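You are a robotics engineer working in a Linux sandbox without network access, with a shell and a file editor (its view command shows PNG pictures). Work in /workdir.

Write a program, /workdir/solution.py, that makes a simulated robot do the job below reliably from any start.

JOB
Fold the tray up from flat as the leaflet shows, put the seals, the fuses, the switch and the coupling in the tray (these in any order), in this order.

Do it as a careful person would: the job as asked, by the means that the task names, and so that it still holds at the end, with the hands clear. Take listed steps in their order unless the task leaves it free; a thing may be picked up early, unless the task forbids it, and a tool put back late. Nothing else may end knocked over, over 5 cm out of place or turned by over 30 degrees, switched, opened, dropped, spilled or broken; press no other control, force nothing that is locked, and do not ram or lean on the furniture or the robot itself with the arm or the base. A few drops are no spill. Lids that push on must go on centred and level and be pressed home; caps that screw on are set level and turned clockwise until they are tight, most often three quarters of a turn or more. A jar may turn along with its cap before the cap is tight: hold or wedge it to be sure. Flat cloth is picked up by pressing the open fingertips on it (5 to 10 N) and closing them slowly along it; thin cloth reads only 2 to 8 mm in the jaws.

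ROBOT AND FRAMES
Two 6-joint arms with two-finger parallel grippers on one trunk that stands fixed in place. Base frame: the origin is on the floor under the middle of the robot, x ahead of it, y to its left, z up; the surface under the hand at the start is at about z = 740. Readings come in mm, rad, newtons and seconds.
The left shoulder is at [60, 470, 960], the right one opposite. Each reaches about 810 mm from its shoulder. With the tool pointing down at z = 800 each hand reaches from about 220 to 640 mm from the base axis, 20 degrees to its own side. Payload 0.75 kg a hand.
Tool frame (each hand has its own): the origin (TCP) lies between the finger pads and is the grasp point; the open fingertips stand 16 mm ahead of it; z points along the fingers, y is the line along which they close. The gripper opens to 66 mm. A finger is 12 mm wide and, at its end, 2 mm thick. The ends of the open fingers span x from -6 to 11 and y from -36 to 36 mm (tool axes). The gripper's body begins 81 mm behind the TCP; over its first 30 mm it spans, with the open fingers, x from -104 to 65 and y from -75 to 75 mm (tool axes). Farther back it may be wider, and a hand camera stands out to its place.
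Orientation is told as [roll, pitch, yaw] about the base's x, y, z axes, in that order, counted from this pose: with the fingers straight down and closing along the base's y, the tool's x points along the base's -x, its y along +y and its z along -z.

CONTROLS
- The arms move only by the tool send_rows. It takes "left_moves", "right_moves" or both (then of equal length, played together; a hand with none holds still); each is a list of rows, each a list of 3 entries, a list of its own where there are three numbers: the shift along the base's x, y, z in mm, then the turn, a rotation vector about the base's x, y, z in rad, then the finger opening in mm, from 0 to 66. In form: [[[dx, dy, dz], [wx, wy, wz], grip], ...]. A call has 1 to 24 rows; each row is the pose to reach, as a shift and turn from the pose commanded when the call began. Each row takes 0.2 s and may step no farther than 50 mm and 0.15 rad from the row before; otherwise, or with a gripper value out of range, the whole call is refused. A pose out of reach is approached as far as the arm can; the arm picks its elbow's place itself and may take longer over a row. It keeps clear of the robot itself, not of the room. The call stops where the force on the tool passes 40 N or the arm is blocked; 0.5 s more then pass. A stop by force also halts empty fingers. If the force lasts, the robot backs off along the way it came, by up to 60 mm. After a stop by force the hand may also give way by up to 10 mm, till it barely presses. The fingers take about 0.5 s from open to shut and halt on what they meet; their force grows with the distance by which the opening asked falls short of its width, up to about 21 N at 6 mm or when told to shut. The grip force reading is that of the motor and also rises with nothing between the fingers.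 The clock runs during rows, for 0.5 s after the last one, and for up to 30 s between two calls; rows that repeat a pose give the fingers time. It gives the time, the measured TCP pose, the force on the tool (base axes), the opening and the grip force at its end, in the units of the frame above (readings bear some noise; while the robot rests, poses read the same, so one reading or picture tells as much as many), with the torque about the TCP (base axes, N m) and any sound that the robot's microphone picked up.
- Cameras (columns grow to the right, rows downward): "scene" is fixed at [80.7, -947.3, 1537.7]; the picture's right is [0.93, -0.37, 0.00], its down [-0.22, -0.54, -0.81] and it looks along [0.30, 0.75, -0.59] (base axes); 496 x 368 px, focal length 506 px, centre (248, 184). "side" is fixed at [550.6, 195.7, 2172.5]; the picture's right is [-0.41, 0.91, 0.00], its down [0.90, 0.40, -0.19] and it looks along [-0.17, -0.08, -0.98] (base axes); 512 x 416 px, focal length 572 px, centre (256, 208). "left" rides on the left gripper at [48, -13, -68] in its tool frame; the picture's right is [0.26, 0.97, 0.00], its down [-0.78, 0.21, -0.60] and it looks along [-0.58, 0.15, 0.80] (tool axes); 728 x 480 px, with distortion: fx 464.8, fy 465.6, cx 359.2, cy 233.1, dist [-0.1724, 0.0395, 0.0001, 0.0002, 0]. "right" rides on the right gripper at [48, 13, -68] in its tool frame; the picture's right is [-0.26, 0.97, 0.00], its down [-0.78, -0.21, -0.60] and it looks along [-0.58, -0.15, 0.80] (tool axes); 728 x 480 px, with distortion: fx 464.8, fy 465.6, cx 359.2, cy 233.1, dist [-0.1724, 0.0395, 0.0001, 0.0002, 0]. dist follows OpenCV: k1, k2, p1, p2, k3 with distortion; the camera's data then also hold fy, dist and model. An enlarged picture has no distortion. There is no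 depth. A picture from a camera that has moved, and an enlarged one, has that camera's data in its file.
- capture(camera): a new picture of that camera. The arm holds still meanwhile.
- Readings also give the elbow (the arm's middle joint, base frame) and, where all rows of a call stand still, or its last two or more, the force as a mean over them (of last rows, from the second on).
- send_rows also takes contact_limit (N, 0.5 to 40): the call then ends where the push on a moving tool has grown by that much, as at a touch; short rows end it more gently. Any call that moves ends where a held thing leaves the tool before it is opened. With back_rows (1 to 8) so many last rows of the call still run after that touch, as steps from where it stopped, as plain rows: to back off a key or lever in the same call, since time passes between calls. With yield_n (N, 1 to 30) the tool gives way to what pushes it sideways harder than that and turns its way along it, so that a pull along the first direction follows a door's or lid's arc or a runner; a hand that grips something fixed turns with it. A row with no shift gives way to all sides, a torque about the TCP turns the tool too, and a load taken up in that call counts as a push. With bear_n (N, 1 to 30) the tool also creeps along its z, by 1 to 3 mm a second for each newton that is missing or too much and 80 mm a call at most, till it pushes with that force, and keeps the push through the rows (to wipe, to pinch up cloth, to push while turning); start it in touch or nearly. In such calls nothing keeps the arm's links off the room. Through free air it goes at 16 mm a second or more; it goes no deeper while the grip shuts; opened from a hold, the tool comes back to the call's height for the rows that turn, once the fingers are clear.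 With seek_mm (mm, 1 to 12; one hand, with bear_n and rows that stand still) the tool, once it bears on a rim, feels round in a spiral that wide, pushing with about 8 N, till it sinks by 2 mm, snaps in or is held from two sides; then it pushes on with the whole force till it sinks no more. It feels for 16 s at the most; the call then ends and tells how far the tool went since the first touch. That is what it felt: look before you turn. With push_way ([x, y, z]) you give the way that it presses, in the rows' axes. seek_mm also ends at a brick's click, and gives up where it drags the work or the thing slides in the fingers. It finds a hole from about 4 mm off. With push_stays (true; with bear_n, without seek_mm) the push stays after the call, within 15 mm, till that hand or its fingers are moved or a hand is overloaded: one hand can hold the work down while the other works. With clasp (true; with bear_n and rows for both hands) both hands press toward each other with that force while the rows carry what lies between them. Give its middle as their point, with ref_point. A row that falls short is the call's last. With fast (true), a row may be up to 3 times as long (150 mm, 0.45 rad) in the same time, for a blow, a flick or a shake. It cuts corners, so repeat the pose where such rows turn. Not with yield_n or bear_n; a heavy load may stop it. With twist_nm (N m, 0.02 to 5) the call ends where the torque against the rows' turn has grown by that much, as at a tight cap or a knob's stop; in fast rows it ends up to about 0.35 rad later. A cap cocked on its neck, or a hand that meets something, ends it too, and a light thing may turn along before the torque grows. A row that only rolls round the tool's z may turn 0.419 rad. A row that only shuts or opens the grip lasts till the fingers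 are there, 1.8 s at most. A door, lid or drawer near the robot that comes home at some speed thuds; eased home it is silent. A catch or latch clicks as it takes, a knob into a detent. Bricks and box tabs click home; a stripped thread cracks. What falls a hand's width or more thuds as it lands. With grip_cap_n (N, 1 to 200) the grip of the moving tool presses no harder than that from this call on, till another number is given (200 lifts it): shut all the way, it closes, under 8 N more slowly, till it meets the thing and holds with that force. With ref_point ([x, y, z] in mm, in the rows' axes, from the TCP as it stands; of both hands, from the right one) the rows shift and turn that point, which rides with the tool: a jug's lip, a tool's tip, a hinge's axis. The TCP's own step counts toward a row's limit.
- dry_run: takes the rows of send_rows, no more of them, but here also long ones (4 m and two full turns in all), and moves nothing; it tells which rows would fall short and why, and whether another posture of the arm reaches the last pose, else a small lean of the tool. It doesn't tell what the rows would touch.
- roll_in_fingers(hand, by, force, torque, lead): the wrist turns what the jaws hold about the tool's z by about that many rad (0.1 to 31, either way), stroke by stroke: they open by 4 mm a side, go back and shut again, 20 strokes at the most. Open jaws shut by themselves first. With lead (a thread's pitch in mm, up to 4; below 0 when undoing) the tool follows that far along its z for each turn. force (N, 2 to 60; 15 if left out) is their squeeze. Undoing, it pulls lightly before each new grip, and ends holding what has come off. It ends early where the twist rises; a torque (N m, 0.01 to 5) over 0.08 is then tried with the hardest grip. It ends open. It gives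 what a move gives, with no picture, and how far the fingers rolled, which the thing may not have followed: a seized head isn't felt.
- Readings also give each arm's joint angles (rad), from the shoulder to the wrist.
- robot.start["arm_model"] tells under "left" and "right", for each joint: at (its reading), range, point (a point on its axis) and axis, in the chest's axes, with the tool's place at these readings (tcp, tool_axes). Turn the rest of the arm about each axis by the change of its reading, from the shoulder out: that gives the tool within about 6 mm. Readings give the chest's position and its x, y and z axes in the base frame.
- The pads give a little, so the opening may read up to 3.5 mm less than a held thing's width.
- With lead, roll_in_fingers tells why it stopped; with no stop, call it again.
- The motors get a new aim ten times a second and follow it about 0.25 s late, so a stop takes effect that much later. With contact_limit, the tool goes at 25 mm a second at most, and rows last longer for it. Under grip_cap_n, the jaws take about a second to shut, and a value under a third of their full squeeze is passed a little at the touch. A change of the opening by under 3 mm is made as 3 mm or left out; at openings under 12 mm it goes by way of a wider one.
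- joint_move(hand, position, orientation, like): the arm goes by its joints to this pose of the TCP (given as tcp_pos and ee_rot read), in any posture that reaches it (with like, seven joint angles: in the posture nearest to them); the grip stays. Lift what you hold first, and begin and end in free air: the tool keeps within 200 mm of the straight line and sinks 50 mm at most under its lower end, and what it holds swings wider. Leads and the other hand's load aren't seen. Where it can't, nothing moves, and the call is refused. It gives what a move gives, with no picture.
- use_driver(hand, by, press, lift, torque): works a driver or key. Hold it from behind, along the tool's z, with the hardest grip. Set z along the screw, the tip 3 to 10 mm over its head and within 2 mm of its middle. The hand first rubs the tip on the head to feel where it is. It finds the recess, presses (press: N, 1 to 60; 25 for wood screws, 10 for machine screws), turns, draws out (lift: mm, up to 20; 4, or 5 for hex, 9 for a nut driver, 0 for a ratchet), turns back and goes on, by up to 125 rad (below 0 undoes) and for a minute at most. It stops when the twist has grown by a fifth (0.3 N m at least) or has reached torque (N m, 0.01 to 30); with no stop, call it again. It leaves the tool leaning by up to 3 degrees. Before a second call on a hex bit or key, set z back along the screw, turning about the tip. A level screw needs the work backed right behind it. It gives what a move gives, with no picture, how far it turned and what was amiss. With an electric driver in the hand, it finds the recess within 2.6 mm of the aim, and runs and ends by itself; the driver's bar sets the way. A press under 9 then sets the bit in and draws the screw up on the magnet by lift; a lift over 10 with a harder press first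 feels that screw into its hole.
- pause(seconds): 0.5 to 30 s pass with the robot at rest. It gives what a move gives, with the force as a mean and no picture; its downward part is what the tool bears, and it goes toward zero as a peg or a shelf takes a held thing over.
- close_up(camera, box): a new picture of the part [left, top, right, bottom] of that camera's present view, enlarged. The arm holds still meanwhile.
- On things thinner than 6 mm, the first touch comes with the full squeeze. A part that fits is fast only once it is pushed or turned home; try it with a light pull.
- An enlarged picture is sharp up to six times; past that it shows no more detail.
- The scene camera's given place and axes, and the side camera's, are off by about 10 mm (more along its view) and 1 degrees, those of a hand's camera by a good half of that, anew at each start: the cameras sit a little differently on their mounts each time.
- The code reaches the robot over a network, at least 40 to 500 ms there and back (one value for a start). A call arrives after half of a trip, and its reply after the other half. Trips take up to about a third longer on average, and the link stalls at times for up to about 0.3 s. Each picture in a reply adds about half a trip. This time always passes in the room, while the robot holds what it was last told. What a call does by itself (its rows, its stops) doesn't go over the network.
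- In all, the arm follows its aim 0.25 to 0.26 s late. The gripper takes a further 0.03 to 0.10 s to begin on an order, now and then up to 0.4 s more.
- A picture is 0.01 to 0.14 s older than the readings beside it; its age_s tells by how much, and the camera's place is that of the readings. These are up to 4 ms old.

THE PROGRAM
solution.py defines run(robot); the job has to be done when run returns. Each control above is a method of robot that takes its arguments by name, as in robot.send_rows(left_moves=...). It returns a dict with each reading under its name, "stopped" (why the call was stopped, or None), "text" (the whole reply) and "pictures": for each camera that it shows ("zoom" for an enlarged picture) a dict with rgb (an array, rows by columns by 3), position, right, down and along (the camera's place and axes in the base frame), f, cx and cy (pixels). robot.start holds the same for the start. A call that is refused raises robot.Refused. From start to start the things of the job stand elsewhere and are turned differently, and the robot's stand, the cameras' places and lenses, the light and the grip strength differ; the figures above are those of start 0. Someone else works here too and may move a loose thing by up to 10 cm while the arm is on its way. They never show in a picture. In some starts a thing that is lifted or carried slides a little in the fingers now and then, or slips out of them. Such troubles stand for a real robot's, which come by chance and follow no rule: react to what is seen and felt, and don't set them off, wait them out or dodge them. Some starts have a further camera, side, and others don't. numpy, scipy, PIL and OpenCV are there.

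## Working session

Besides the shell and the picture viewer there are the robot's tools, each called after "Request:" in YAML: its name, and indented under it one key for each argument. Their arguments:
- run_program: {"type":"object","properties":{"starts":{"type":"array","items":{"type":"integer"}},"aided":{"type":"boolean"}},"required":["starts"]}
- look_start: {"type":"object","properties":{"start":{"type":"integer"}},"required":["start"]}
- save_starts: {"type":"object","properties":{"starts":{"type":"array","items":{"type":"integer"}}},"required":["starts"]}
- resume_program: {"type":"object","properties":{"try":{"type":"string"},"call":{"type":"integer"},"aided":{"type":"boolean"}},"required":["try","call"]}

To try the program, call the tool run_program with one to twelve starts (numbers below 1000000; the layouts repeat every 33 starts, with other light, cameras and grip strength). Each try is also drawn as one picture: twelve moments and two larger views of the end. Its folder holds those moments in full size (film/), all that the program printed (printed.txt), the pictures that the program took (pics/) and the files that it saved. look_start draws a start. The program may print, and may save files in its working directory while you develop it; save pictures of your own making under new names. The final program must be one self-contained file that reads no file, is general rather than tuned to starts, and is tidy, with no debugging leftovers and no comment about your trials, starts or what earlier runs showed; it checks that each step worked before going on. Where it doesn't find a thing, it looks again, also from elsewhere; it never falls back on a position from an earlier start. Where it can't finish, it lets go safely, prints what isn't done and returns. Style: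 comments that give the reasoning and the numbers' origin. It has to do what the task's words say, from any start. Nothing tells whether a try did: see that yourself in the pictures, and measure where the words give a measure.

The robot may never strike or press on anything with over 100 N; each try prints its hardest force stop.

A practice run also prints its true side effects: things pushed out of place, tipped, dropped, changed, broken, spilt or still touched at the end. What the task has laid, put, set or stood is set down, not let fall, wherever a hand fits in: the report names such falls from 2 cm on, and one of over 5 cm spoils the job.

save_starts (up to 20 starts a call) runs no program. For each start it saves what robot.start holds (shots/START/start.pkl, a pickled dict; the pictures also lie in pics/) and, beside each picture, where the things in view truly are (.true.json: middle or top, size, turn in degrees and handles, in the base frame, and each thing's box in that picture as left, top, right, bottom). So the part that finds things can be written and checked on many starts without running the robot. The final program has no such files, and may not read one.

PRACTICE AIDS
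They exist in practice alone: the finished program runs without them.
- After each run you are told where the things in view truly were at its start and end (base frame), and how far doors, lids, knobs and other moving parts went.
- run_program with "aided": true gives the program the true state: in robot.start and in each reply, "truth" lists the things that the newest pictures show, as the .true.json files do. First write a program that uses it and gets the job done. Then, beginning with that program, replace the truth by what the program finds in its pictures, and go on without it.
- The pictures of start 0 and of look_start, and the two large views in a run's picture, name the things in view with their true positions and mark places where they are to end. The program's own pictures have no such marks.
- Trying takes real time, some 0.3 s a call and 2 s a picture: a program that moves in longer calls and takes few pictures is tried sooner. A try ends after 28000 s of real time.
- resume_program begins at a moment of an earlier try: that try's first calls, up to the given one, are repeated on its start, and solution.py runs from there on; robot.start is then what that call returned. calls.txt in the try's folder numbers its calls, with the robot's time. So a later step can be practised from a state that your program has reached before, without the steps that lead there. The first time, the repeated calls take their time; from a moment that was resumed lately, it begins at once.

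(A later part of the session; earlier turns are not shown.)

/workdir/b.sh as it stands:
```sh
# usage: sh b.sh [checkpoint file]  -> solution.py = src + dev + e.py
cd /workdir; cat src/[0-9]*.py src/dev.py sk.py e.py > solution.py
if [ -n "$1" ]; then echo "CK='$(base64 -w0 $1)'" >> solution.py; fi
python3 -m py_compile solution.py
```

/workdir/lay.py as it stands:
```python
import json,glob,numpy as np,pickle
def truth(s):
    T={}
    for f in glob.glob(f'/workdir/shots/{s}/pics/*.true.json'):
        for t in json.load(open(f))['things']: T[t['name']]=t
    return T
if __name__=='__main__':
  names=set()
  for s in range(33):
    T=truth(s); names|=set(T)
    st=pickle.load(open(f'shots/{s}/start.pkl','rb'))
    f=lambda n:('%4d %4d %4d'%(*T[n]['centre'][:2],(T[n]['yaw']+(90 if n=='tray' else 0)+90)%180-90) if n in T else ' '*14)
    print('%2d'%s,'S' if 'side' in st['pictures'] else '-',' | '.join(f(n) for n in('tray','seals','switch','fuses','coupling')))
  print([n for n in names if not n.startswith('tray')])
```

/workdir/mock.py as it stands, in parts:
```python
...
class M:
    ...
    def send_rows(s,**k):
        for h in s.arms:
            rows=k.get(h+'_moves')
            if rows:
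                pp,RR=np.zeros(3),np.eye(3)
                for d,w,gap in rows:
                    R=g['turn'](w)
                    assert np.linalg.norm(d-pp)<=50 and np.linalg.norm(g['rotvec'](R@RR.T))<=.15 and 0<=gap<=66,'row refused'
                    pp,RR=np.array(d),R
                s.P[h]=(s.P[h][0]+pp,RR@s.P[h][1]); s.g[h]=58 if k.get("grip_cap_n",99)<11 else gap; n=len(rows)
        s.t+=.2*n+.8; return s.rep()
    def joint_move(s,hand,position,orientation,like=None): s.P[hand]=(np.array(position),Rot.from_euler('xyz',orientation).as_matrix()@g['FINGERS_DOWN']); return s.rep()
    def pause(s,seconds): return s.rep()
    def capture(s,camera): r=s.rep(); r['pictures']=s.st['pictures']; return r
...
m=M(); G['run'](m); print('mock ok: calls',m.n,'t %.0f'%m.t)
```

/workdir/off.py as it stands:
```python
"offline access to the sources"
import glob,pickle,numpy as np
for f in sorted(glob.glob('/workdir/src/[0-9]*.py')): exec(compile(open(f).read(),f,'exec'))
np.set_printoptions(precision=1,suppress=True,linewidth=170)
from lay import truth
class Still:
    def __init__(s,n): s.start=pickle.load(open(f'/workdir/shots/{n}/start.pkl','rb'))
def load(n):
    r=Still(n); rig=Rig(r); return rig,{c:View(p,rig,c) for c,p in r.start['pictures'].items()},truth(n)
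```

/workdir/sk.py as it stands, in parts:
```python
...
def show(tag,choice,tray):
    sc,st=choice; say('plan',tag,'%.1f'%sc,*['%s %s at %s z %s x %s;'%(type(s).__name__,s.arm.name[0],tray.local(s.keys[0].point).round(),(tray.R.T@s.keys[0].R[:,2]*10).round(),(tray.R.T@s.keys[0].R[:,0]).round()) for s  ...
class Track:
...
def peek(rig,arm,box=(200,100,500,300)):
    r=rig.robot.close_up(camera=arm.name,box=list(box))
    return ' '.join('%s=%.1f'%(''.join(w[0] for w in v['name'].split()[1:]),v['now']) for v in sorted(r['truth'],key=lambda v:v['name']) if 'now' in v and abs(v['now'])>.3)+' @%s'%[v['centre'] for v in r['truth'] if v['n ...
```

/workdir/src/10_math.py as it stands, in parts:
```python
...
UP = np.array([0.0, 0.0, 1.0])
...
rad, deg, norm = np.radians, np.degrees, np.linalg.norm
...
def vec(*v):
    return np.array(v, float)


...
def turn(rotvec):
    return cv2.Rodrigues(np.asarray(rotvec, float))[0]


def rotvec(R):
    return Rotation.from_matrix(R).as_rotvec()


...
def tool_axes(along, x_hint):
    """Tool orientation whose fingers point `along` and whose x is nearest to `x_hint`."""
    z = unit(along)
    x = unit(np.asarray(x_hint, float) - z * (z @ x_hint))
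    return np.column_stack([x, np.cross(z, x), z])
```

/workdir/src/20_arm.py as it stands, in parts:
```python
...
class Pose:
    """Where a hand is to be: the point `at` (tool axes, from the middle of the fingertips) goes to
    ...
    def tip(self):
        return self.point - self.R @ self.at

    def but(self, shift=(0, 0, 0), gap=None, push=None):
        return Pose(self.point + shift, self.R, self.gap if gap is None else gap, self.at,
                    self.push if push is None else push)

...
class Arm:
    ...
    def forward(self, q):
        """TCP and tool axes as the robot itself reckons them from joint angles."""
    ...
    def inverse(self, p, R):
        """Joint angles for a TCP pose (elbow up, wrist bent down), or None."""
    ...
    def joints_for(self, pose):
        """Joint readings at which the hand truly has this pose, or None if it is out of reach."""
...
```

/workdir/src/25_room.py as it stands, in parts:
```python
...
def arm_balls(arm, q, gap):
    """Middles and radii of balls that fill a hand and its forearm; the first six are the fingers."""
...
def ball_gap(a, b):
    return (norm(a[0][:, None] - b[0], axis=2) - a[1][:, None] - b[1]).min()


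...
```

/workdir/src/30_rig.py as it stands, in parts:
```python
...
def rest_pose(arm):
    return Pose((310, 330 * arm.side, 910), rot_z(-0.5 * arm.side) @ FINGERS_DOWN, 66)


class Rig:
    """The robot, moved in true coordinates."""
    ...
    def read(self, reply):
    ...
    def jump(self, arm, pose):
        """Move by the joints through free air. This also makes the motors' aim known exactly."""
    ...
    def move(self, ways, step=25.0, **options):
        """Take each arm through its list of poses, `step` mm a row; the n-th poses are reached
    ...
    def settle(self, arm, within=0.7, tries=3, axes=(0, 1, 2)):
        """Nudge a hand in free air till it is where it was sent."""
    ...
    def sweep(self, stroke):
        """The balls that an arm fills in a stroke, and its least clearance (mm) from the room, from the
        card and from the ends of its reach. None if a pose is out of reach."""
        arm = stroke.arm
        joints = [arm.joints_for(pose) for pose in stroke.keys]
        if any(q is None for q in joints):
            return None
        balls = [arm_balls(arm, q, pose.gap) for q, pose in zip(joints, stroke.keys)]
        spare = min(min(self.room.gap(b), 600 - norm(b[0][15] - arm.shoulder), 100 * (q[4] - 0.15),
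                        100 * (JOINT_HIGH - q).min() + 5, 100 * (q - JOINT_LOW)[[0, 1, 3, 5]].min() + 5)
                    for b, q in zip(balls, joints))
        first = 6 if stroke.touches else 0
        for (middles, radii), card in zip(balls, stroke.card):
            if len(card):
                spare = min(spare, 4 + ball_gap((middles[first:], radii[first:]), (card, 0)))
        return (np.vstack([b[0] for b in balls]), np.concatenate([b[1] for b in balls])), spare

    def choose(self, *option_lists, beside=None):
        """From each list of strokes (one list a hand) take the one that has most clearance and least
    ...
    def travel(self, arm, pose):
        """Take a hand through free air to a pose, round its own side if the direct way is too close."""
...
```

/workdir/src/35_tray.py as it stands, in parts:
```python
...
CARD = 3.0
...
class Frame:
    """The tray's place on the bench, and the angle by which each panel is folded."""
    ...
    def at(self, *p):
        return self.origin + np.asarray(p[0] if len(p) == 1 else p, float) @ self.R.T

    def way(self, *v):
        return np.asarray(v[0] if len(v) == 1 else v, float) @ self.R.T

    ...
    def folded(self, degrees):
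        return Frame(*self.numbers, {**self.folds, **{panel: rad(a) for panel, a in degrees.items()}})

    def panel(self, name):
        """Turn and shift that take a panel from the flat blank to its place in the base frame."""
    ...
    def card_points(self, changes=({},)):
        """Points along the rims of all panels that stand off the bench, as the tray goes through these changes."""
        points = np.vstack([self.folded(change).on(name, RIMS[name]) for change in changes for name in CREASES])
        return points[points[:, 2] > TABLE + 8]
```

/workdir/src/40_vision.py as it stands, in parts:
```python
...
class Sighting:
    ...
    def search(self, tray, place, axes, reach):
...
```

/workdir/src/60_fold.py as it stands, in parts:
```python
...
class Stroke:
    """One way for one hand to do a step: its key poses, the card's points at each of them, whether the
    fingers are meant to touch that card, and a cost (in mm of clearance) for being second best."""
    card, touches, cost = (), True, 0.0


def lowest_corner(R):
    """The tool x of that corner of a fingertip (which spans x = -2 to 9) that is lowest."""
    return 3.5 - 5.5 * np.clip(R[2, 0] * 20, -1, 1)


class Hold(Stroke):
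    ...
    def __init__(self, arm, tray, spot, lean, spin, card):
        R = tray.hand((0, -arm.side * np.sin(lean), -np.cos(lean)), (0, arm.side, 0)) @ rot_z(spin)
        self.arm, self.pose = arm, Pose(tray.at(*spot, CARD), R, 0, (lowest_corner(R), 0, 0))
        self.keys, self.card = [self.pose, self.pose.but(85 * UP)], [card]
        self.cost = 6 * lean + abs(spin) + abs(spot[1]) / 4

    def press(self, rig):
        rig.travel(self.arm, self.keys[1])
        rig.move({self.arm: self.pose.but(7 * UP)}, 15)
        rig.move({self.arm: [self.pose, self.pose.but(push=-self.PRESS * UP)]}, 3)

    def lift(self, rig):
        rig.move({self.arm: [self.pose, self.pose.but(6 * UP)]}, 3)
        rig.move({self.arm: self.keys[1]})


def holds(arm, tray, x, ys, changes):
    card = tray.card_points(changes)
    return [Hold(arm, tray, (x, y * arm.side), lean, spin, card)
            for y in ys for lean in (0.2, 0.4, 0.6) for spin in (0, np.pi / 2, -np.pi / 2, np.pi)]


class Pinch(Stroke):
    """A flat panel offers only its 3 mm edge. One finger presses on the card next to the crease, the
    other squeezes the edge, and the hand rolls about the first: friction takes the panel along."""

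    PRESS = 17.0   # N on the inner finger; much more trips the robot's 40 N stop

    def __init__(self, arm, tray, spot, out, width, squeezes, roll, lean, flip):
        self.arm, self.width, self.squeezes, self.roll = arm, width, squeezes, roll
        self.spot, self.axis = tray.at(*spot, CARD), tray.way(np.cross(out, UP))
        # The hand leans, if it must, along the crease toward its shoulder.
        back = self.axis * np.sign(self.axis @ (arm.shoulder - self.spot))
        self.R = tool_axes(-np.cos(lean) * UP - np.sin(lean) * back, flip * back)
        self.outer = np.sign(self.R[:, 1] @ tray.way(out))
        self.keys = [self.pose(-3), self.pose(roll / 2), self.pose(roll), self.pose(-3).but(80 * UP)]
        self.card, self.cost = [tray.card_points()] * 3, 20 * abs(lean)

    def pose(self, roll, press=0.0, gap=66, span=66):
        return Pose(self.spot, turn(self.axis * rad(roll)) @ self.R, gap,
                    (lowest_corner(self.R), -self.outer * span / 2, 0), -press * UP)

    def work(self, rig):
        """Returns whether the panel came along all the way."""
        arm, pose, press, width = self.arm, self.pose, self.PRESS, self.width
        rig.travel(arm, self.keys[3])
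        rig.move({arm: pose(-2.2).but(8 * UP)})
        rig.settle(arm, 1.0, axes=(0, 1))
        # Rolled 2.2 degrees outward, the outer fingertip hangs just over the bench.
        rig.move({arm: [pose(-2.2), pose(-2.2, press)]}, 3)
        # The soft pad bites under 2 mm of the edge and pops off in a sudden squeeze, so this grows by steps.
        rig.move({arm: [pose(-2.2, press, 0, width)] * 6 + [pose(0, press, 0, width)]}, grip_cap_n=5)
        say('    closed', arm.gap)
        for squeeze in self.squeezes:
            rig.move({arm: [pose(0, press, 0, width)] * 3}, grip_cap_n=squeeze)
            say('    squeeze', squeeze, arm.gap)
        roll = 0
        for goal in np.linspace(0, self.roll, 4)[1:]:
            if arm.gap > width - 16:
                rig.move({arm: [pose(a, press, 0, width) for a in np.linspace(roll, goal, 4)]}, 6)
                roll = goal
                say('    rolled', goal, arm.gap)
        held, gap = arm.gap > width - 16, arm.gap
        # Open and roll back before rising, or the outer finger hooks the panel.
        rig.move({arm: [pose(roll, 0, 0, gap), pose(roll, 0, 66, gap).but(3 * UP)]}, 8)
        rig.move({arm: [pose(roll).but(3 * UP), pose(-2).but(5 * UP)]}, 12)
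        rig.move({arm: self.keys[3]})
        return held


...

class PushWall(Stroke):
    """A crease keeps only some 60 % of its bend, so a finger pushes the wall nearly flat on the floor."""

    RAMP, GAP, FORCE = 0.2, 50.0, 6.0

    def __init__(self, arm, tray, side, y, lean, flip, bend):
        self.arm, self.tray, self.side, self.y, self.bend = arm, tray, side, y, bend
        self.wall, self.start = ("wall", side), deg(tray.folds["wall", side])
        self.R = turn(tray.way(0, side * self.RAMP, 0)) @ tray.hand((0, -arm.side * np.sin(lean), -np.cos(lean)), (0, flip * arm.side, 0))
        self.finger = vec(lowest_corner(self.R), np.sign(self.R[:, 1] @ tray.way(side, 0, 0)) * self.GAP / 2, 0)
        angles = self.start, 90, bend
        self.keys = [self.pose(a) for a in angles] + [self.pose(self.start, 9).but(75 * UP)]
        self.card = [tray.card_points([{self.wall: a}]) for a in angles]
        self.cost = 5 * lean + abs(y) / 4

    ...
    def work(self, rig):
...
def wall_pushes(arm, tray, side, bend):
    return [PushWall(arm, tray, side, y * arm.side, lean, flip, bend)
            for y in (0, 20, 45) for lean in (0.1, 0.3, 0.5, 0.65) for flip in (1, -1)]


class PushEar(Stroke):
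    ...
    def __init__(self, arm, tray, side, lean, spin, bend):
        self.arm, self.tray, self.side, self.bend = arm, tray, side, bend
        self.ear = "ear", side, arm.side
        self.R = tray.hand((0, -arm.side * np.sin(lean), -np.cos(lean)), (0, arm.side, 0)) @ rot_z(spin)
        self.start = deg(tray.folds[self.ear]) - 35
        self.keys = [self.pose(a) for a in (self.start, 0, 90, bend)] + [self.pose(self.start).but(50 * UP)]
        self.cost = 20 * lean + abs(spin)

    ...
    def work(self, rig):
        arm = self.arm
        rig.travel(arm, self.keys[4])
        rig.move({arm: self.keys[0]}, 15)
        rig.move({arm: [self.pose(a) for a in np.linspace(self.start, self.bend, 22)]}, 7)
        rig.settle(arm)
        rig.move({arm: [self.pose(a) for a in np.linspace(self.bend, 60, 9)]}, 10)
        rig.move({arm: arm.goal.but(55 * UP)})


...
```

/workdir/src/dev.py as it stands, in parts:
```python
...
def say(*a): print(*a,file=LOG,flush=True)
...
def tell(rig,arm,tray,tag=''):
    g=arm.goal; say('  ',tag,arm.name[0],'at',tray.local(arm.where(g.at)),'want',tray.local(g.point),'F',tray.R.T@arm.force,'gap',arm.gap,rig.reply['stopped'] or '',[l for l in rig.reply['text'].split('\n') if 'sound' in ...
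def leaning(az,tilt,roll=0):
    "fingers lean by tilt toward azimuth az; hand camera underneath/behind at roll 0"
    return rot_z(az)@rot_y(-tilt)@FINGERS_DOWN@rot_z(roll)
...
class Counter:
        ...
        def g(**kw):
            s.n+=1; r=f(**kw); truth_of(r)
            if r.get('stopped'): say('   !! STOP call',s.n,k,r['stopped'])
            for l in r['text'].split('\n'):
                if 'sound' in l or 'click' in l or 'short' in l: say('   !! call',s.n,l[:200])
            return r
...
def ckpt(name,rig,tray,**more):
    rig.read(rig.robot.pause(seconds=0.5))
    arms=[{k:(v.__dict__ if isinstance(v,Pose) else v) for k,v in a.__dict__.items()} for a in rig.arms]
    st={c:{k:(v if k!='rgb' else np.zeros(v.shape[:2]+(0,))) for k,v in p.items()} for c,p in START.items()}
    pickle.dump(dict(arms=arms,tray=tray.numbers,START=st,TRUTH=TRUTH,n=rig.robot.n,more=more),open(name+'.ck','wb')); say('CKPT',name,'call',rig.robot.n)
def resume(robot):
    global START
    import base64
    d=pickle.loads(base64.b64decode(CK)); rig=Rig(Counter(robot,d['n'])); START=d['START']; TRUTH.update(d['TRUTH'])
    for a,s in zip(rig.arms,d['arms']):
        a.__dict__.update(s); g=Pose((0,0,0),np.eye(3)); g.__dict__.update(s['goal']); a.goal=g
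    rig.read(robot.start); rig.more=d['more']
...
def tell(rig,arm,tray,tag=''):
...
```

View /workdir/my/a.png

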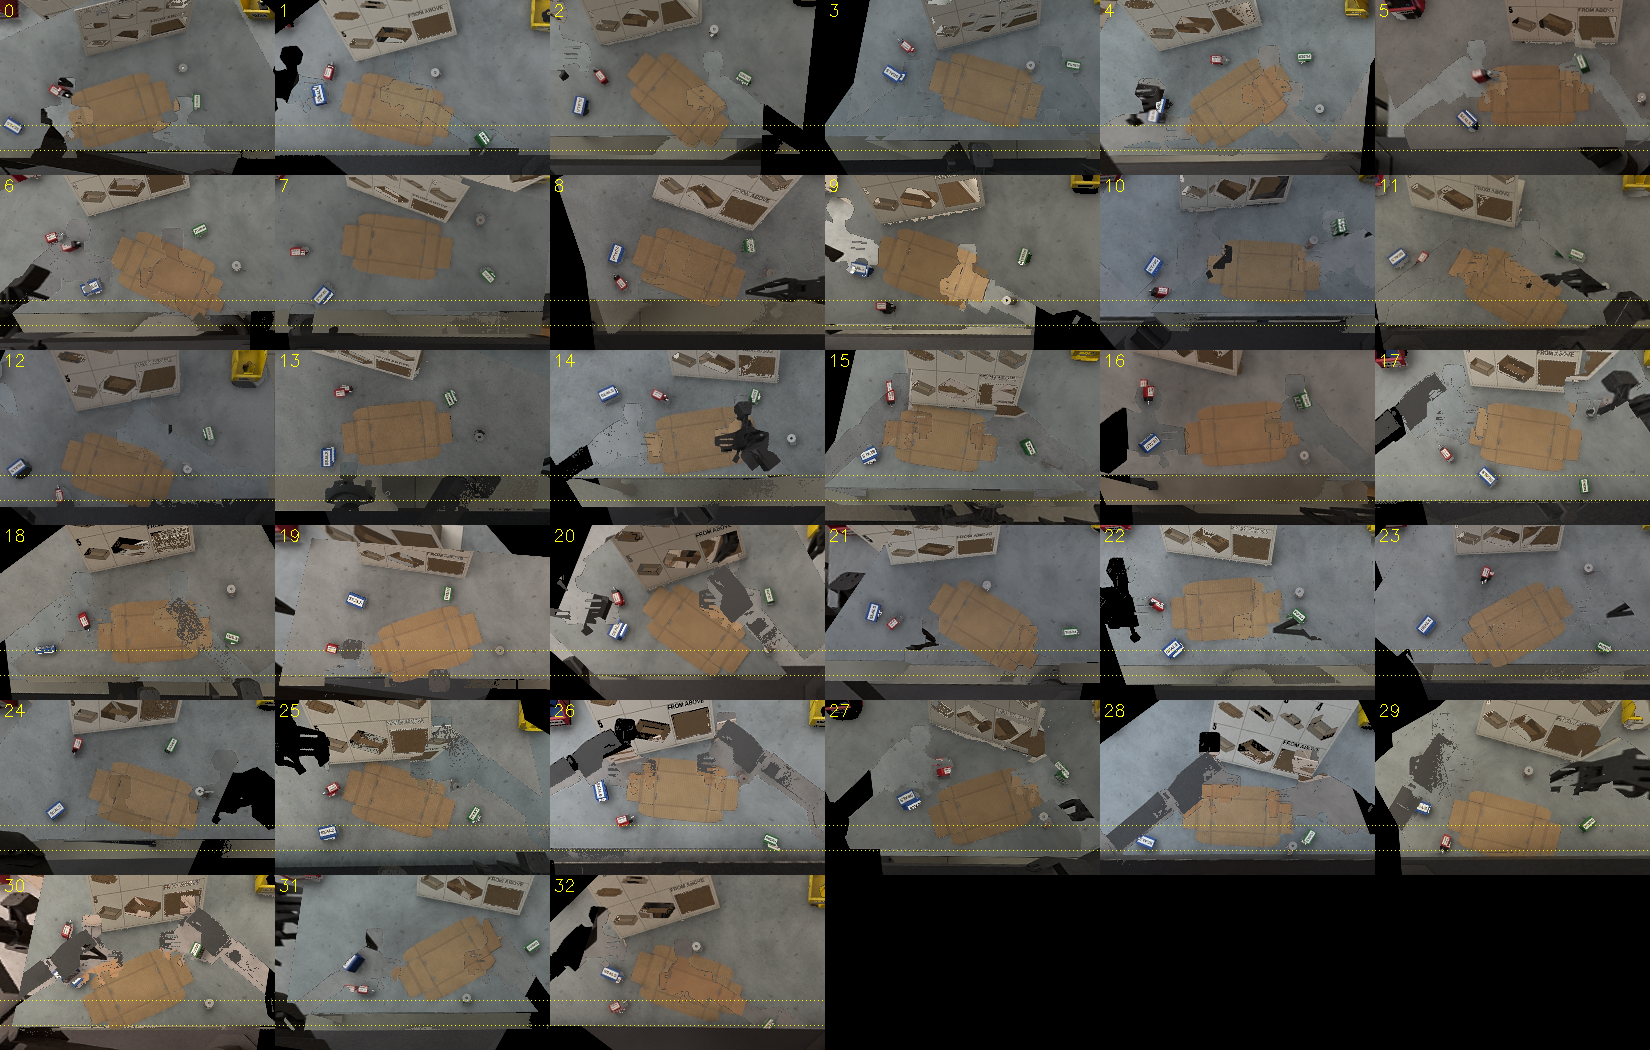

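```bash
cd /workdir
python3 - <<'E'
s=open('src/60_fold.py').read()
a=s.index('class Pinch(Stroke):'); b=s.index('class PushWall(Stroke):')
s=s[:a]+'''class Pinch(Stroke):
    """A flat panel offers only its 3 mm edge. One finger presses on the card next to the crease, the
    other squeezes the edge, and the hand rolls about the first: friction takes the panel along."""

    PRESS = 17.0   # N on the inner finger; much more trips the robot's 40 N stop
    LEVEL = -2.2   # degrees of roll that put the outer fingertip just over the bench

    def __init__(self, arm, tray, spot, out, width, roll, lean, flip):
        self.arm, self.width, self.roll = arm, width, roll
        self.spot, self.axis = tray.at(*spot, CARD), tray.way(np.cross(out, UP))
        # The hand leans, if it must, along the crease toward its shoulder.
        back = self.axis * np.sign(self.axis @ (arm.shoulder - self.spot))
        self.R = tool_axes(-np.cos(lean) * UP - np.sin(lean) * back, flip * back)
        self.outer = np.sign(self.R[:, 1] @ tray.way(out))
        self.keys = [self.pose(a) for a in (self.LEVEL, roll / 2, roll)] + [self.pose(self.LEVEL).but(80 * UP)]
        self.card, self.cost = [tray.card_points()] * 3, 20 * abs(lean)

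    def pose(self, roll, press=0.0, gap=66, span=66):
        return Pose(self.spot, turn(self.axis * rad(roll)) @ self.R, gap,
                    (lowest_corner(self.R), -self.outer * span / 2, 0), -press * UP)

    def biting(self, roll):
        return self.pose(roll, self.PRESS, 0, self.width)

    def holds(self):
        return self.arm.gap > self.width - 14

    def land(self, rig):
        rig.travel(self.arm, self.keys[3])
        rig.move({self.arm: self.keys[0].but(8 * UP)})
        rig.settle(self.arm, 1.0, axes=(0, 1))
        rig.move({self.arm: [self.keys[0], self.pose(self.LEVEL, self.PRESS)]}, 3)

    def bite(self, rig, *squeezes):
        """The soft pad pops off the edge in a sudden squeeze, so this grows by steps."""
        rig.move({self.arm: [self.biting(self.LEVEL)] * 6}, grip_cap_n=5)
        for squeeze in squeezes:
            rig.move({self.arm: [self.biting(self.LEVEL)] * 3}, grip_cap_n=squeeze)
        say('    bit', self.arm.name, self.arm.gap, rig.reply[self.arm.name + '_finger_force'])


def roll_up(rig, pinches, roll):
    """Roll pinching hands up together and let go. Returns whether the panel came along all the way."""
    reached = Pinch.LEVEL
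    for goal in np.linspace(reached, roll, 4)[1:]:
        if all(p.holds() for p in pinches):
            rig.move({p.arm: [p.biting(a) for a in np.linspace(reached, goal, 4)] for p in pinches}, 6)
            reached = goal
            say('    rolled', goal, [p.arm.gap for p in pinches])
    held = all(p.holds() for p in pinches)
    # Open and roll back before rising, or the outer finger hooks the panel.
    rig.move({p.arm: [p.pose(reached, 0, 0, p.arm.gap), p.pose(reached, 0, 66, p.arm.gap).but(3 * UP)] for p in pinches}, 8)
    rig.move({p.arm: [p.pose(reached).but(3 * UP), p.keys[0].but(5 * UP)] for p in pinches}, 12)
    rig.move({p.arm: p.keys[3] for p in pinches})
    return held


def lift_flap(rig, pinch, *squeezes):
    pinch.land(rig)
    pinch.bite(rig, *squeezes)
    return roll_up(rig, [pinch], pinch.roll)


def lift_wall(rig, first, second):
    """A long wall's crease is too stiff for a bite on the bare edge. One hand lifts the wall 4 mm, which
    takes little force; then each in turn gets a fingertip past the edge and can squeeze hard."""
    first.land(rig)
    second.land(rig)
    first.bite(rig, 8)
    rig.move({first.arm: first.biting(2)}, 6)
    second.bite(rig, 11.5)
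    rig.move({first.arm: [first.pose(2, first.PRESS)] * 2 + [first.pose(first.LEVEL, first.PRESS)]}, 8)
    first.bite(rig, 11.5)
    return roll_up(rig, [first, second], first.roll)


def pinches(arm, tray, *how):
    return [Pinch(arm, tray, *how, lean, flip) for lean in (0, 0.15, -0.15, 0.3, -0.3, 0.45) for flip in (1, -1)]


def ear_pinches(arm, tray, side, end):
    return pinches(arm, tray, (88 * side, 105 * end), vec(0, end, 0), 62.5, 32)


def wall_pinches(arm, tray, side):
    return [p for y in (92, 65) for p in pinches(arm, tray, (58 * side, y * arm.side), vec(side, 0, 0), 61, 42)]


'''+s[b:]
s=s.replace('''(which spans x = -2 to 9) that is lowest."""
    return 3.5 - 5.5 * np''','''(which spans x = -1 to 9) that is lowest."""
    return 4 - 5 * np''')
s=s.replace("for lean in (0.2, 0.4, 0.6) for spin in (0, np.pi / 2","for lean in (0.2, 0.4, 0.55, 0.7) for spin in (0, np.pi / 2")
open('src/60_fold.py','w').write(s)
E
cat > e.py <<'E'
def run(robot):
    rig,tray=resume(robot); L,R=rig.arms; now=Track(rig,tray); tray=now('start')
    for side in (1,-1):
        a,b=show('pinch',rig.choose(*[wall_pinches(a,tray,side) for a in rig.arms]),tray); ok=lift_wall(rig,a,b); tray=now('pinched %s'%ok)
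        say(peek(rig,L,(0,0,728,480)))
    ckpt('pinched',rig,tray,off=now.off)
    for side in (1,-1):
        if 'MOCK' in globals() or tray.folds['wall',side]<.1: tray=tray.folded({('wall',side):20})
        w,h=show('push',rig.choose(wall_pushes(L,tray,side,160),holds(R,tray,-12*side,(10,30,50),[{('wall',side):a} for a in(90,125,160)])),tray)
        h.press(rig); tell(rig,R,tray,'hold'); say('reached',w.work(rig)); h.lift(rig); tray=now('wall')
        tray=tray.folded({('wall',side):88})
    ckpt('walls',rig,tray,off=now.off)
E
sh b.sh runs/020_start1/cal.ck; python3 mock.py 1 2>&1 | tail -3; grep plan /tmp/mk/log.txt
```

```text
mock ok: calls 89 t 177
plan pinch 17.0 Pinch l at [58. 92.  3.] z [ -0.   0. -10.] x [-0. -1. -0.]; Pinch r at [ 58. -92.   3.] z [ -0.   1. -10.] x [-0. -1. -0.];
plan pinch 6.2 Pinch l at [-58.  92.   3.] z [  0.  -1. -10.] x [-0. -1.  0.]; Pinch r at [-58. -92.   3.] z [  0.  -0. -10.] x [-0. -1.  0.];
plan push 1.6 PushWall l at [117.  -0.  18.] z [-2. -6. -8.] x [ 0. -1.  1.]; Hold r at [-12. -10.   3.] z [-0.  5. -9.] x [ 1. -0. -0.];
plan push 4.5 PushWall l at [-117.    0.   18.] z [ 2. -6. -8.] x [-0. -1.  1.]; Hold r at [ 12. -30.   3.] z [ 0.  6. -8.] x [ 0. -1. -1.];
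```

Request:
resume_program:
  try: "020_start1"
  call: 25
  aided: true

```text
start 1: the program crashed; ended at 81 s after 22 calls; force stops 0; side effects: spares back is still touched; picture: runs/034_start1/film.png
truly, at the start (base frame, mm): tray middle [364.0, 57.0, 741.0], turned -104.0 degrees; seals middle [418.0, 363.0, 751.0], turned 13.0 degrees; tray inside top [368.0, 56.0, 743.0], turned -104.0 degrees; fuses middle [250.0, -288.0, 750.0], turned 38.0 degrees; switch middle [518.0, 319.0, 752.0], turned -18.0 degrees; coupling middle [505.0, -98.0, 755.0], turned 72.0 degrees; tray right outer wall middle [330.0, -74.0, 741.0], turned to 0.0 degrees (shut 90.0, open 0.0); tray right wall top middle [323.0, -103.0, 741.0], turned to 0.0 degrees (shut 90.0, open 0.0); tray right inner wall middle [316.0, -132.0, 741.0], turned to 0.0 degrees (shut 90.0, open 0.0); tray right back ear middle [420.0, -96.0, 741.0], turned to 0.0 degrees (shut 90.0, open 0.0); tray right front ear middle [242.0, -51.0, 741.0], turned to 0.0 degrees (shut 90.0, open 0.0); tray back wall middle [454.0, 34.0, 741.0], turned to 0.0 degrees (shut 90.0, open 0.0); tray left front ear middle [308.0, 210.0, 741.0], turned to 0.0 degrees (shut 90.0, open 0.0); tray front wall middle [273.0, 80.0, 741.0], turned to 0.0 degrees (shut 90.0, open 0.0); tray left wall top middle [404.0, 216.0, 741.0], turned to 0.0 degrees (shut 90.0, open 0.0); tray left outer wall middle [397.0, 187.0, 741.0], turned to 0.0 degrees (shut 90.0, open 0.0)
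truly, at the end (base frame, mm): tray middle [360.0, 56.0, 741.0], turned -104.0 degrees; seals middle [418.0, 363.0, 751.0], turned 13.0 degrees; tray inside top [364.0, 55.0, 743.0], turned -104.0 degrees; fuses middle [250.0, -288.0, 750.0], turned 38.0 degrees; switch middle [518.0, 319.0, 752.0], turned -18.0 degrees; coupling middle [505.0, -98.0, 755.0], turned 72.0 degrees; tray left back ear middle [477.0, 166.0, 755.0], turned to -0.0 degrees (shut 90.0, open 0.0); tray right back ear middle [413.0, -95.0, 755.0], turned to 0.0 degrees (shut 90.0, open 0.0); tray back wall middle [446.0, 35.0, 756.0], turned to 33.2 degrees (shut 90.0, open 0.0); tray left outer wall middle [392.0, 187.0, 742.0], turned to 0.0 degrees (shut 90.0, open 0.0); tray right outer wall middle [328.0, -75.0, 742.0], turned to 0.0 degrees (shut 90.0, open 0.0); tray left wall top middle [399.0, 216.0, 742.0], turned to -0.0 degrees (shut 90.0, open 0.0); tray right wall top middle [321.0, -104.0, 742.0], turned to -0.0 degrees (shut 90.0, open 0.0); tray left inner wall middle [406.0, 245.0, 742.0], turned to 0.0 degrees (shut 90.0, open 0.0); tray right inner wall middle [314.0, -132.0, 742.0], turned to -0.0 degrees (shut 90.0, open 0.0); tray left front ear middle [303.0, 209.0, 742.0], turned to -0.0 degrees (shut 90.0, open 0.0)
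truly, parts that move: tray right outer wall turns from 90 (shut) to 0 (open) degrees: 0 at the start, 0 to 0 on the way, 0 at the end; tray right wall top turns from 90 (shut) to 0 (open) degrees: 0 at the start, 0 to 0 on the way, -0 at the end; tray right inner wall turns from 90 (shut) to 0 (open) degrees: 0 at the start, 0 to 0 on the way, -0 at the end; tray right back ear turns from 90 (shut) to 0 (open) degrees: 0 at the start, 0 to 0 on the way, 0 at the end; tray right front ear turns from 90 (shut) to 0 (open) degrees: 0 at the start, 0 to 0 on the way, 0 at the end; tray back wall turns from 90 (shut) to 0 (open) degrees: 0 at the start, 0 to 33.2 on the way, 33.2 at the end; tray left front ear turns from 90 (shut) to 0 (open) degrees: 0 at the start, 0 to 0 on the way, -0 at the end; tray front wall turns from 90 (shut) to 0 (open) degrees: 0 at the start, 0 to 0 on the way, -0 at the end
Traceback (most recent call last):
  File "solution.py", line 935, in run
    a,b=show('pinch',rig.choose(*[wall_pinches(a,tray,side) for a in rig.arms]),tray); ok=lift_wall(rig,a,b); tray=now('pinched %s'%ok)
                                                                                          ~~~~~~~~~^^^^^^^^^
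  File "solution.py", line 724, in lift_wall
    return roll_up(rig, [first, second], first.roll)
  File "solution.py", line 697, in roll_up
    rig.move({p.arm: [p.biting(a) for a in np.linspace(reached, goal, 4)] for p in pinches}, 6)
    ~~~~~~~~^^^^^^^^^^^^^^^^^^^^^^^^^^^^^^^^^^^^^^^^^^^^^^^^^^^^^^^^^^^^^^^^^^^^^^^^^^^^^^^^^^^
  File "solution.py", line 280, in move
    return self.play({arm: arm.aims_along(poses) for arm, poses in fine.items()}, **options)
                           ~~~~~~~~~~~~~~^^^^^^^
  File "solution.py", line 173, in aims_along
    raise Failed(f"the {self.name} hand can't reach {pose.tip.round()}")
<run_path>.Failed: the left hand can't reach [479. 131. 760.]
```

```bash
cd /workdir; cat runs/033*/log.txt
```

```text
cat: 'runs/033*/log.txt': No such file or directory
```

```bash
cd /workdir; cat runs/034*/log.txt; cat > t.py <<'E'
from off import *
import builtins
d=pickle.load(open('runs/020_start1/cal.ck','rb')); rig,V,T=load(1)
for a,s in zip(rig.arms,d['arms']): a.errors=s['errors']
tray=Frame(*d['tray']); a,b=rig.choose(*[wall_pinches(a,tray,1) for a in rig.arms])[1]
for p in(a,b):
  for r in range(-2,46,4):
    P=p.biting(r); q=p.arm.inverse(P.tip-P.R[:,2]*16,P.R); print(p.arm.name,r,q.round(2)*100)
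E
python3 t.py
```

```text
   ## start t43 [364.0, 57.0, 741.0] -104.0 0 
plan pinch 17.0 Pinch l at [58. 92.  3.] z [ -0.   0. -10.] x [-0. -1. -0.]; Pinch r at [ 58. -92.   3.] z [ -0.   1. -10.] x [-0. -1. -0.];
    bit left 60.0 5.6
    bit right 61.3 10.6
    bit left 61.0 11.2
    rolled 12.533333333333335 [54.6, 49.9]
    rolled 27.26666666666667 [49.4, 48.6]
left -2 [ 67.  95. 106.   2. 116. 199.]
left 2 [ 68.  90. 116.  -2. 105. 201.]
left 6 [ 69.  85. 126.  -6.  94. 205.]
left 10 [ 71.  81. 134. -10.  84. 209.]
left 14 [ 72.  77. 142. -16.  74. 215.]
left 18 [ 73.  74. 150. -24.  64. 224.]
left 22 [ 75.  71. 157. -35.  55. 234.]
left 26 [ 77.  69. 163. -50.  47. 249.]
left 30 [ 78.  67. 169. -70.  41. 270.]
left 34 [ 80.  66. 175. -96.  36. 297.]
left 38 [  81.   65.  180. -127.   35. -300.]
left 42 [  83.   65.  184. -156.   38. -269.]
right -2 [ 80.  94. 109.  12. 100. -58.]
right 2 [ 83.  91. 114.   5.  94. -53.]
right 6 [ 85.  88. 119.  -3.  89. -46.]
right 10 [ 88.  86. 124. -12.  84. -39.]
right 14 [ 90.  84. 128. -22.  79. -30.]
right 18 [ 93.  83. 132. -33.  76. -20.]
right 22 [ 96.  82. 135. -45.  74. -10.]
right 26 [ 98.  81. 138. -57.  73.   2.]
right 30 [101.  81. 141. -70.  72.  13.]
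right 34 [104.  81. 143. -82.  73.  24.]
right 38 [106.  82. 145. -93.  76.  35.]
right 42 [ 109.   83.  146. -104.   78.   45.]
```

```bash
cd /workdir; python3 - <<'E'
s=open('src/30_rig.py').read()
s=s.replace('''        if any(q is None for q in joints):
            return None
        balls = [arm_balls(arm, q, pose.gap)''','''        if any(q is None for q in joints) or abs(np.diff(joints, axis=0)).max() > 2:
            return None
        balls = [arm_balls(arm, q, pose.gap)''')
s=s.replace("card and from the ends of its reach. None if a pose is out of reach.","card and from the ends of its reach. None if a pose is out of reach or a joint would have to unwind.")
open('src/30_rig.py','w').write(s)
s=open('src/60_fold.py').read()
s=s.replace('''    """One way for one hand to do a step: its key poses, the card's points at each of them, whether the
    fingers are meant to touch that card, and a cost (in mm of clearance) for being second best."""''','''    """One way for one hand to do a step: its key poses (the first in free air), the card's points at each of
    them, whether the fingers are meant to touch that card, and a cost (in mm of clearance) for being second best."""''')
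s=s.replace("self.keys, self.card = [self.pose, self.pose.but(85 * UP)], [card]","self.keys, self.card = [self.pose.but(85 * UP), self.pose], [(), card]")
s=s.replace("rig.travel(self.arm, self.keys[1])","rig.travel(self.arm, self.keys[0])").replace("rig.move({self.arm: self.keys[1]})","rig.move({self.arm: self.keys[0]})")
s=s.replace('''self.keys = [self.pose(a) for a in (self.LEVEL, roll / 2, roll)] + [self.pose(self.LEVEL).but(80 * UP)]
        self.card, self.cost = [tray.card_points()] * 3,''','''self.keys = [self.pose(self.LEVEL).but(80 * UP)] + [self.pose(a) for a in np.linspace(self.LEVEL, roll, 4)]
        self.card, self.cost = [tray.card_points()] * 5,''')
s=s.replace('''        rig.travel(self.arm, self.keys[3])
        rig.move({self.arm: self.keys[0].but(8 * UP)})''','''        rig.travel(self.arm, self.keys[0])
        rig.move({self.arm: self.keys[1].but(8 * UP)})''').replace("rig.move({self.arm: [self.keys[0], self.pose(self.LEVEL, self.PRESS)]}, 3)","rig.move({self.arm: [self.keys[1], self.pose(self.LEVEL, self.PRESS)]}, 3)")
s=s.replace("p.keys[0].but(5 * UP)]","p.keys[1].but(5 * UP)]").replace("rig.move({p.arm: p.keys[3] for p in pinches})","rig.move({p.arm: p.keys[0] for p in pinches})")
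s=s.replace('''self.keys = [self.pose(a) for a in angles] + [self.pose(self.start, 9).but(75 * UP)]
        self.card = [tray''','''self.keys = [self.pose(self.start, 9).but(75 * UP)] + [self.pose(a) for a in angles]
        self.card = [()] + [tray''').replace('''        rig.travel(arm, self.keys[3])
        rig.move({arm: self.pose(self.start, 9)}, 15)''','''        rig.travel(arm, self.keys[0])
        rig.move({arm: self.pose(self.start, 9)}, 15)''')
s=s.replace("self.keys = [self.pose(a) for a in (self.start, 0, 90, bend)] + [self.pose(self.start).but(50 * UP)]","self.keys = [self.pose(self.start).but(50 * UP)] + [self.pose(a) for a in (self.start, 0, 90, bend)]").replace('''        rig.travel(arm, self.keys[4])
        rig.move({arm: self.keys[0]}, 15)''','''        rig.travel(arm, self.keys[0])
        rig.move({arm: self.keys[1]}, 15)''')
open('src/60_fold.py','w').write(s)
s=open('sk.py').read(); s=s.replace("s.keys[0]","s.keys[1]"); open('sk.py','w').write(s)
s=open('mock.py').read(); s=s.replace('s.g[h]=58 if k.get("grip_cap_n",99)<11 else gap','s.g[h]=58 if gap==0 else gap'); open('mock.py','w').write(s)
E
sh b.sh runs/020_start1/cal.ck; python3 mock.py 1 2>&1 | tail -3; grep plan /tmp/mk/log.txt
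```

```text
mock ok: calls 95 t 201
plan pinch 4.6 Pinch l at [58. 92.  3.] z [ -0.   0. -10.] x [0. 1. 0.]; Pinch r at [ 58. -92.   3.] z [-0.  4. -9.] x [-0. -1. -0.];
plan pinch 6.2 Pinch l at [-58.  92.   3.] z [  0.  -1. -10.] x [-0. -1.  0.]; Pinch r at [-58. -92.   3.] z [  0.  -0. -10.] x [-0. -1.  0.];
plan push 1.6 PushWall l at [117.  -0.  18.] z [-2. -6. -8.] x [ 0. -1.  1.]; Hold r at [-12. -10.   3.] z [-0.  5. -9.] x [ 1. -0. -0.];
plan push 4.5 PushWall l at [-117.    0.   18.] z [ 2. -6. -8.] x [-0. -1.  1.]; Hold r at [ 12. -30.   3.] z [ 0.  6. -8.] x [ 0. -1. -1.];
```

Request:
resume_program:
  try: "020_start1"
  call: 25
  aided: true

```text
start 1: the program ran to its end; ended at 216 s after 83 calls; force stops 0; side effects: none; picture: runs/035_start1/film.png
truly, at the start (base frame, mm): tray middle [364.0, 57.0, 741.0], turned -104.0 degrees; seals middle [418.0, 363.0, 751.0], turned 13.0 degrees; tray inside top [368.0, 56.0, 743.0], turned -104.0 degrees; fuses middle [250.0, -288.0, 750.0], turned 38.0 degrees; switch middle [518.0, 319.0, 752.0], turned -18.0 degrees; coupling middle [505.0, -98.0, 755.0], turned 72.0 degrees; tray right outer wall middle [330.0, -74.0, 741.0], turned to 0.0 degrees (shut 90.0, open 0.0); tray right wall top middle [323.0, -103.0, 741.0], turned to 0.0 degrees (shut 90.0, open 0.0); tray right inner wall middle [316.0, -132.0, 741.0], turned to 0.0 degrees (shut 90.0, open 0.0); tray right back ear middle [420.0, -96.0, 741.0], turned to 0.0 degrees (shut 90.0, open 0.0); tray right front ear middle [242.0, -51.0, 741.0], turned to 0.0 degrees (shut 90.0, open 0.0); tray back wall middle [454.0, 34.0, 741.0], turned to 0.0 degrees (shut 90.0, open 0.0); tray left front ear middle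 [308.0, 210.0, 741.0], turned to 0.0 degrees (shut 90.0, open 0.0); tray front wall middle [273.0, 80.0, 741.0], turned to 0.0 degrees (shut 90.0, open 0.0); tray left wall top middle [404.0, 216.0, 741.0], turned to 0.0 degrees (shut 90.0, open 0.0); tray left outer wall middle [397.0, 187.0, 741.0], turned to 0.0 degrees (shut 90.0, open 0.0)
truly, at the end (base frame, mm): tray middle [362.0, 56.0, 741.0], turned -101.0 degrees; seals middle [418.0, 363.0, 751.0], turned 13.0 degrees; tray inside top [366.0, 55.0, 743.0], turned -101.0 degrees; fuses middle [250.0, -288.0, 750.0], turned 38.0 degrees; switch middle [518.0, 319.0, 752.0], turned -18.0 degrees; coupling middle [505.0, -98.0, 755.0], turned 72.0 degrees; tray left front ear middle [298.0, 205.0, 742.0], turned to 0.0 degrees (shut 90.0, open 0.0); tray left inner wall middle [399.0, 246.0, 742.0], turned to -0.0 degrees (shut 90.0, open 0.0); tray left wall top middle [394.0, 218.0, 742.0], turned to -0.0 degrees (shut 90.0, open 0.0); tray left outer wall middle [388.0, 188.0, 742.0], turned to 0.1 degrees (shut 90.0, open 0.0); tray right inner wall middle [325.0, -135.0, 742.0], turned to -0.0 degrees (shut 90.0, open 0.0); tray right wall top middle [331.0, -106.0, 742.0], turned to -0.0 degrees (shut 90.0, open 0.0); tray left back ear middle [478.0, 170.0, 743.0], turned to 0.0 degrees (shut 90.0, open 0.0); tray front wall middle [271.0, 73.0, 742.0], turned to 0.5 degrees (shut 90.0, open 0.0); tray right outer wall middle [336.0, -77.0, 742.0], turned to 0.0 degrees (shut 90.0, open 0.0); tray right back ear middle [427.0, -94.0, 743.0], turned to 0.0 degrees (shut 90.0, open 0.0)
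truly, parts that move: tray right outer wall turns from 90 (shut) to 0 (open) degrees: 0 at the start, 0 to 0.5 on the way, 0 at the end; tray right wall top turns from 90 (shut) to 0 (open) degrees: 0 at the start, 0 to 0 on the way, -0 at the end; tray right inner wall turns from 90 (shut) to 0 (open) degrees: 0 at the start, 0 to 0 on the way, -0 at the end; tray right back ear turns from 90 (shut) to 0 (open) degrees: 0 at the start, 0 to 0 on the way, 0 at the end; tray right front ear turns from 90 (shut) to 0 (open) degrees: 0 at the start, 0 to 0 on the way, 0 at the end; tray back wall turns from 90 (shut) to 0 (open) degrees: 0 at the start, 0 to 19.1 on the way, 4.5 at the end; tray left front ear turns from 90 (shut) to 0 (open) degrees: 0 at the start, 0 to 0 on the way, 0 at the end; tray front wall turns from 90 (shut) to 0 (open) degrees: 0 at the start, 0 to 5.3 on the way, 0.5 at the end
```

```bash
cd /workdir; cat > last.sh <<'E'
cd /workdir; d=$(ls -d runs/*/ | tail -1); echo $d; cat $d/log.txt
E
sh last.sh
```

```text
runs/035_start1/
   ## start t43 [364.0, 57.0, 741.0] -104.0 0 
plan pinch 4.6 Pinch l at [58. 92.  3.] z [ -0.   0. -10.] x [0. 1. 0.]; Pinch r at [ 58. -92.   3.] z [-0.  4. -9.] x [-0. -1. -0.];
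    bit left 59.7 5.9
    bit right 58.6 9.6
    bit left 60.4 10.5
    rolled 12.533333333333335 [59.7, 49.2]
    rolled 27.26666666666667 [0.0, 0.0]
   ## pinched False t95 [350.0, 57.0, 741.0] -105.0 0 
 @[[350.0, 57.0, 741.0]]
plan pinch -4.4 Pinch l at [-58.  92.   3.] z [  0.  -1. -10.] x [-0. -1.  0.]; Pinch r at [-58. -65.   3.] z [  0.   1. -10.] x [ 0. -1. -0.];
   !! call 61 right hand out of reach, approached as far as the arm can: row 4 (row 4: the arm would meet the robot's body; short by 30.0 mm and 0.07 rad)
    bit left 63.6 5.5
    bit right 20.8 0.1
    bit left 62.5 10.8
   ## pinched False t137 [361.0, 57.0, 741.0] -101.0 0 fw=0.5
fw=0.5 @[[361.0, 57.0, 741.0]]
CKPT pinched call 77
plan push 5.3 PushWall l at [117.   0.  18.] z [-2. -6. -8.] x [ 0. -1.  1.]; Hold r at [-12. -10.   3.] z [-0.  6. -8.] x [-1. -0. -0.];
   hold r at [-10.4   0.6   4.2] want [-12. -10.   3.] felt [-27.4 -75.7 248.1] F [ 3.1  5.3 10.4] gap 0.0  
reached 170.38401843379913
   ## wall t176 [362.0, 56.0, 741.0] -101.0 0 fw=0.5
plan push 4.5 PushWall l at [-117.   -0.   18.] z [ 2. -6. -8.] x [-0. -1.  1.]; Hold r at [ 12. -30.   3.] z [-0.  6. -8.] x [-0. -1. -1.];
   hold r at [ 12.3 -23.7   3.7] want [ 12. -30.   3.] felt [ -6.  -19.  -31.7] F [3.5 5.4 8.3] gap 0.0  
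reached 162.5228905379747
   ## wall t214 [362.0, 56.0, 741.0] -101.0 0 fw=0.5
CKPT walls call 108
```

```bash
cd /workdir
cat > e.py <<'E'
import re
def run(robot):
    rig=Rig(robot); L,R=rig.arms
    def rows(arm,poses):
        p0,R0=arm.forward(arm.aim); return [[(P.tip-P.R[:,2]*16-p0).tolist(),rotvec(P.R@R0.T).tolist(),P.gap] for P in poses]
    first=True
    def short(**k):
        nonlocal first
        r=robot.dry_run(**k); m=re.search(r'row (\d+)',r['text'])
        if first and m: say({a:b for a,b in r.items() if a!='pictures'}); first=False
        return (int(m.group(1))-1 if m and 'short' in r['text'] else None),r['text']
    def parts(arm,P):
        c,r=arm_balls(arm,arm.joints_for(P),P.gap); g=np.hypot(np.maximum(c[:,0]-182,0),np.maximum(c[:,2]-835,0))-r; return '%.0f(ball %d)'%(g.min(),g.argmin())
    rig.jump(L,rest_pose(L))
    for name,az,tilt,roll,z in(('rail x',-np.pi/2,0,0,743),('rail x flip',-np.pi/2,0,np.pi,743),('rail x z+15',-np.pi/2,0,0,758),('rail x z+30',-np.pi/2,0,0,773),('cam to deck',0,0,0,743),('bracket to deck',0,0,3.,743),('lean .2 to deck',0,.2,np.pi/2,743),('lean y .45',np.pi/2,.45,0,743),('rail 45',np.pi/4,0,0,743)):
        Rm=leaning(az,tilt,roll); 
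        if R.joints_for(Pose((345,-100,z),Rm,66)) is None: say(name,'no'); continue
        rig.jump(R,Pose((345,-100,900),Rm,66)); poses=[Pose((x,-100,z),Rm,66) for x in np.arange(345,205,-6.)][:24]
        i,t=short(right_moves=rows(R,poses)); say(name,i,'' if i is None else (poses[i].tip[0],parts(R,poses[i])),'' if i is not None else t[:80])
    rig.jump(R,rest_pose(R))
    for name,(t1,r1),(t2,r2),dx in(('cams in',(0,0),(0,0),0),('lean .3 cams in',(.3,0),(.3,0),0),('lean .5 cams in',(.5,0),(.5,0),0),('lean .5 brackets in',(.5,3.),(.5,-3.),0),('lean .5 rails in',(.5,1.57),(.5,-1.57),0),('lean .45 cams in dx60',(.45,0),(.45,0),60),('lean .45 cam/bracket dx100',(.45,0),(.45,-3),100),('lean .45 cam/rail dx100',(.45,0),(.45,-1.57),100)):
        RL,RR=leaning(-np.pi/2,t1,r1),leaning(np.pi/2,t2,r2); ys=np.arange(125,-19,-6.)
        A=[Pose((400,y,800),RL,50) for y in ys]; B=[Pose((400-dx,-y,800),RR,50) for y in ys]
        if any(a.joints_for(p) is None for a,ps in((L,A),(R,B)) for p in ps): say(name,'no'); continue
        rig.jump(L,A[0].but((0,60,50))); rig.jump(R,B[0].but((0,-60,50)))
        i,t=short(left_moves=rows(L,A),right_moves=rows(R,B)); i_=i if i is not None else -1
        say(name,i,'dy',2*ys[i_],'mygap %.0f'%ball_gap(arm_balls(L,L.joints_for(A[i_]),50),arm_balls(R,R.joints_for(B[i_]),50)),t[:150] if i is None else '')
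E
sh b.sh; sed -i 's/    def pause(s,seconds)/    def dry_run(s,**k): return dict(text="fine")\n    def pause(s,seconds)/' mock.py; python3 mock.py 7 2>&1 | tail -3; cat /tmp/mk/log.txt
```

```text
mock ok: calls 26 t 0
rail x None  fine
rail x flip None  fine
rail x z+15 None  fine
rail x z+30 None  fine
cam to deck None  fine
bracket to deck None  fine
lean .2 to deck None  fine
lean y .45 None  fine
rail 45 None  fine
cams in None dy -26.0 mygap -58 fine
lean .3 cams in None dy -26.0 mygap -61 fine
lean .5 cams in None dy -26.0 mygap -44 fine
lean .5 brackets in None dy -26.0 mygap -34 fine
lean .5 rails in no
lean .45 cams in dx60 None dy -26.0 mygap -19 fine
lean .45 cam/bracket dx100 None dy -26.0 mygap 0 fine
lean .45 cam/rail dx100 None dy -26.0 mygap 8 fine
```

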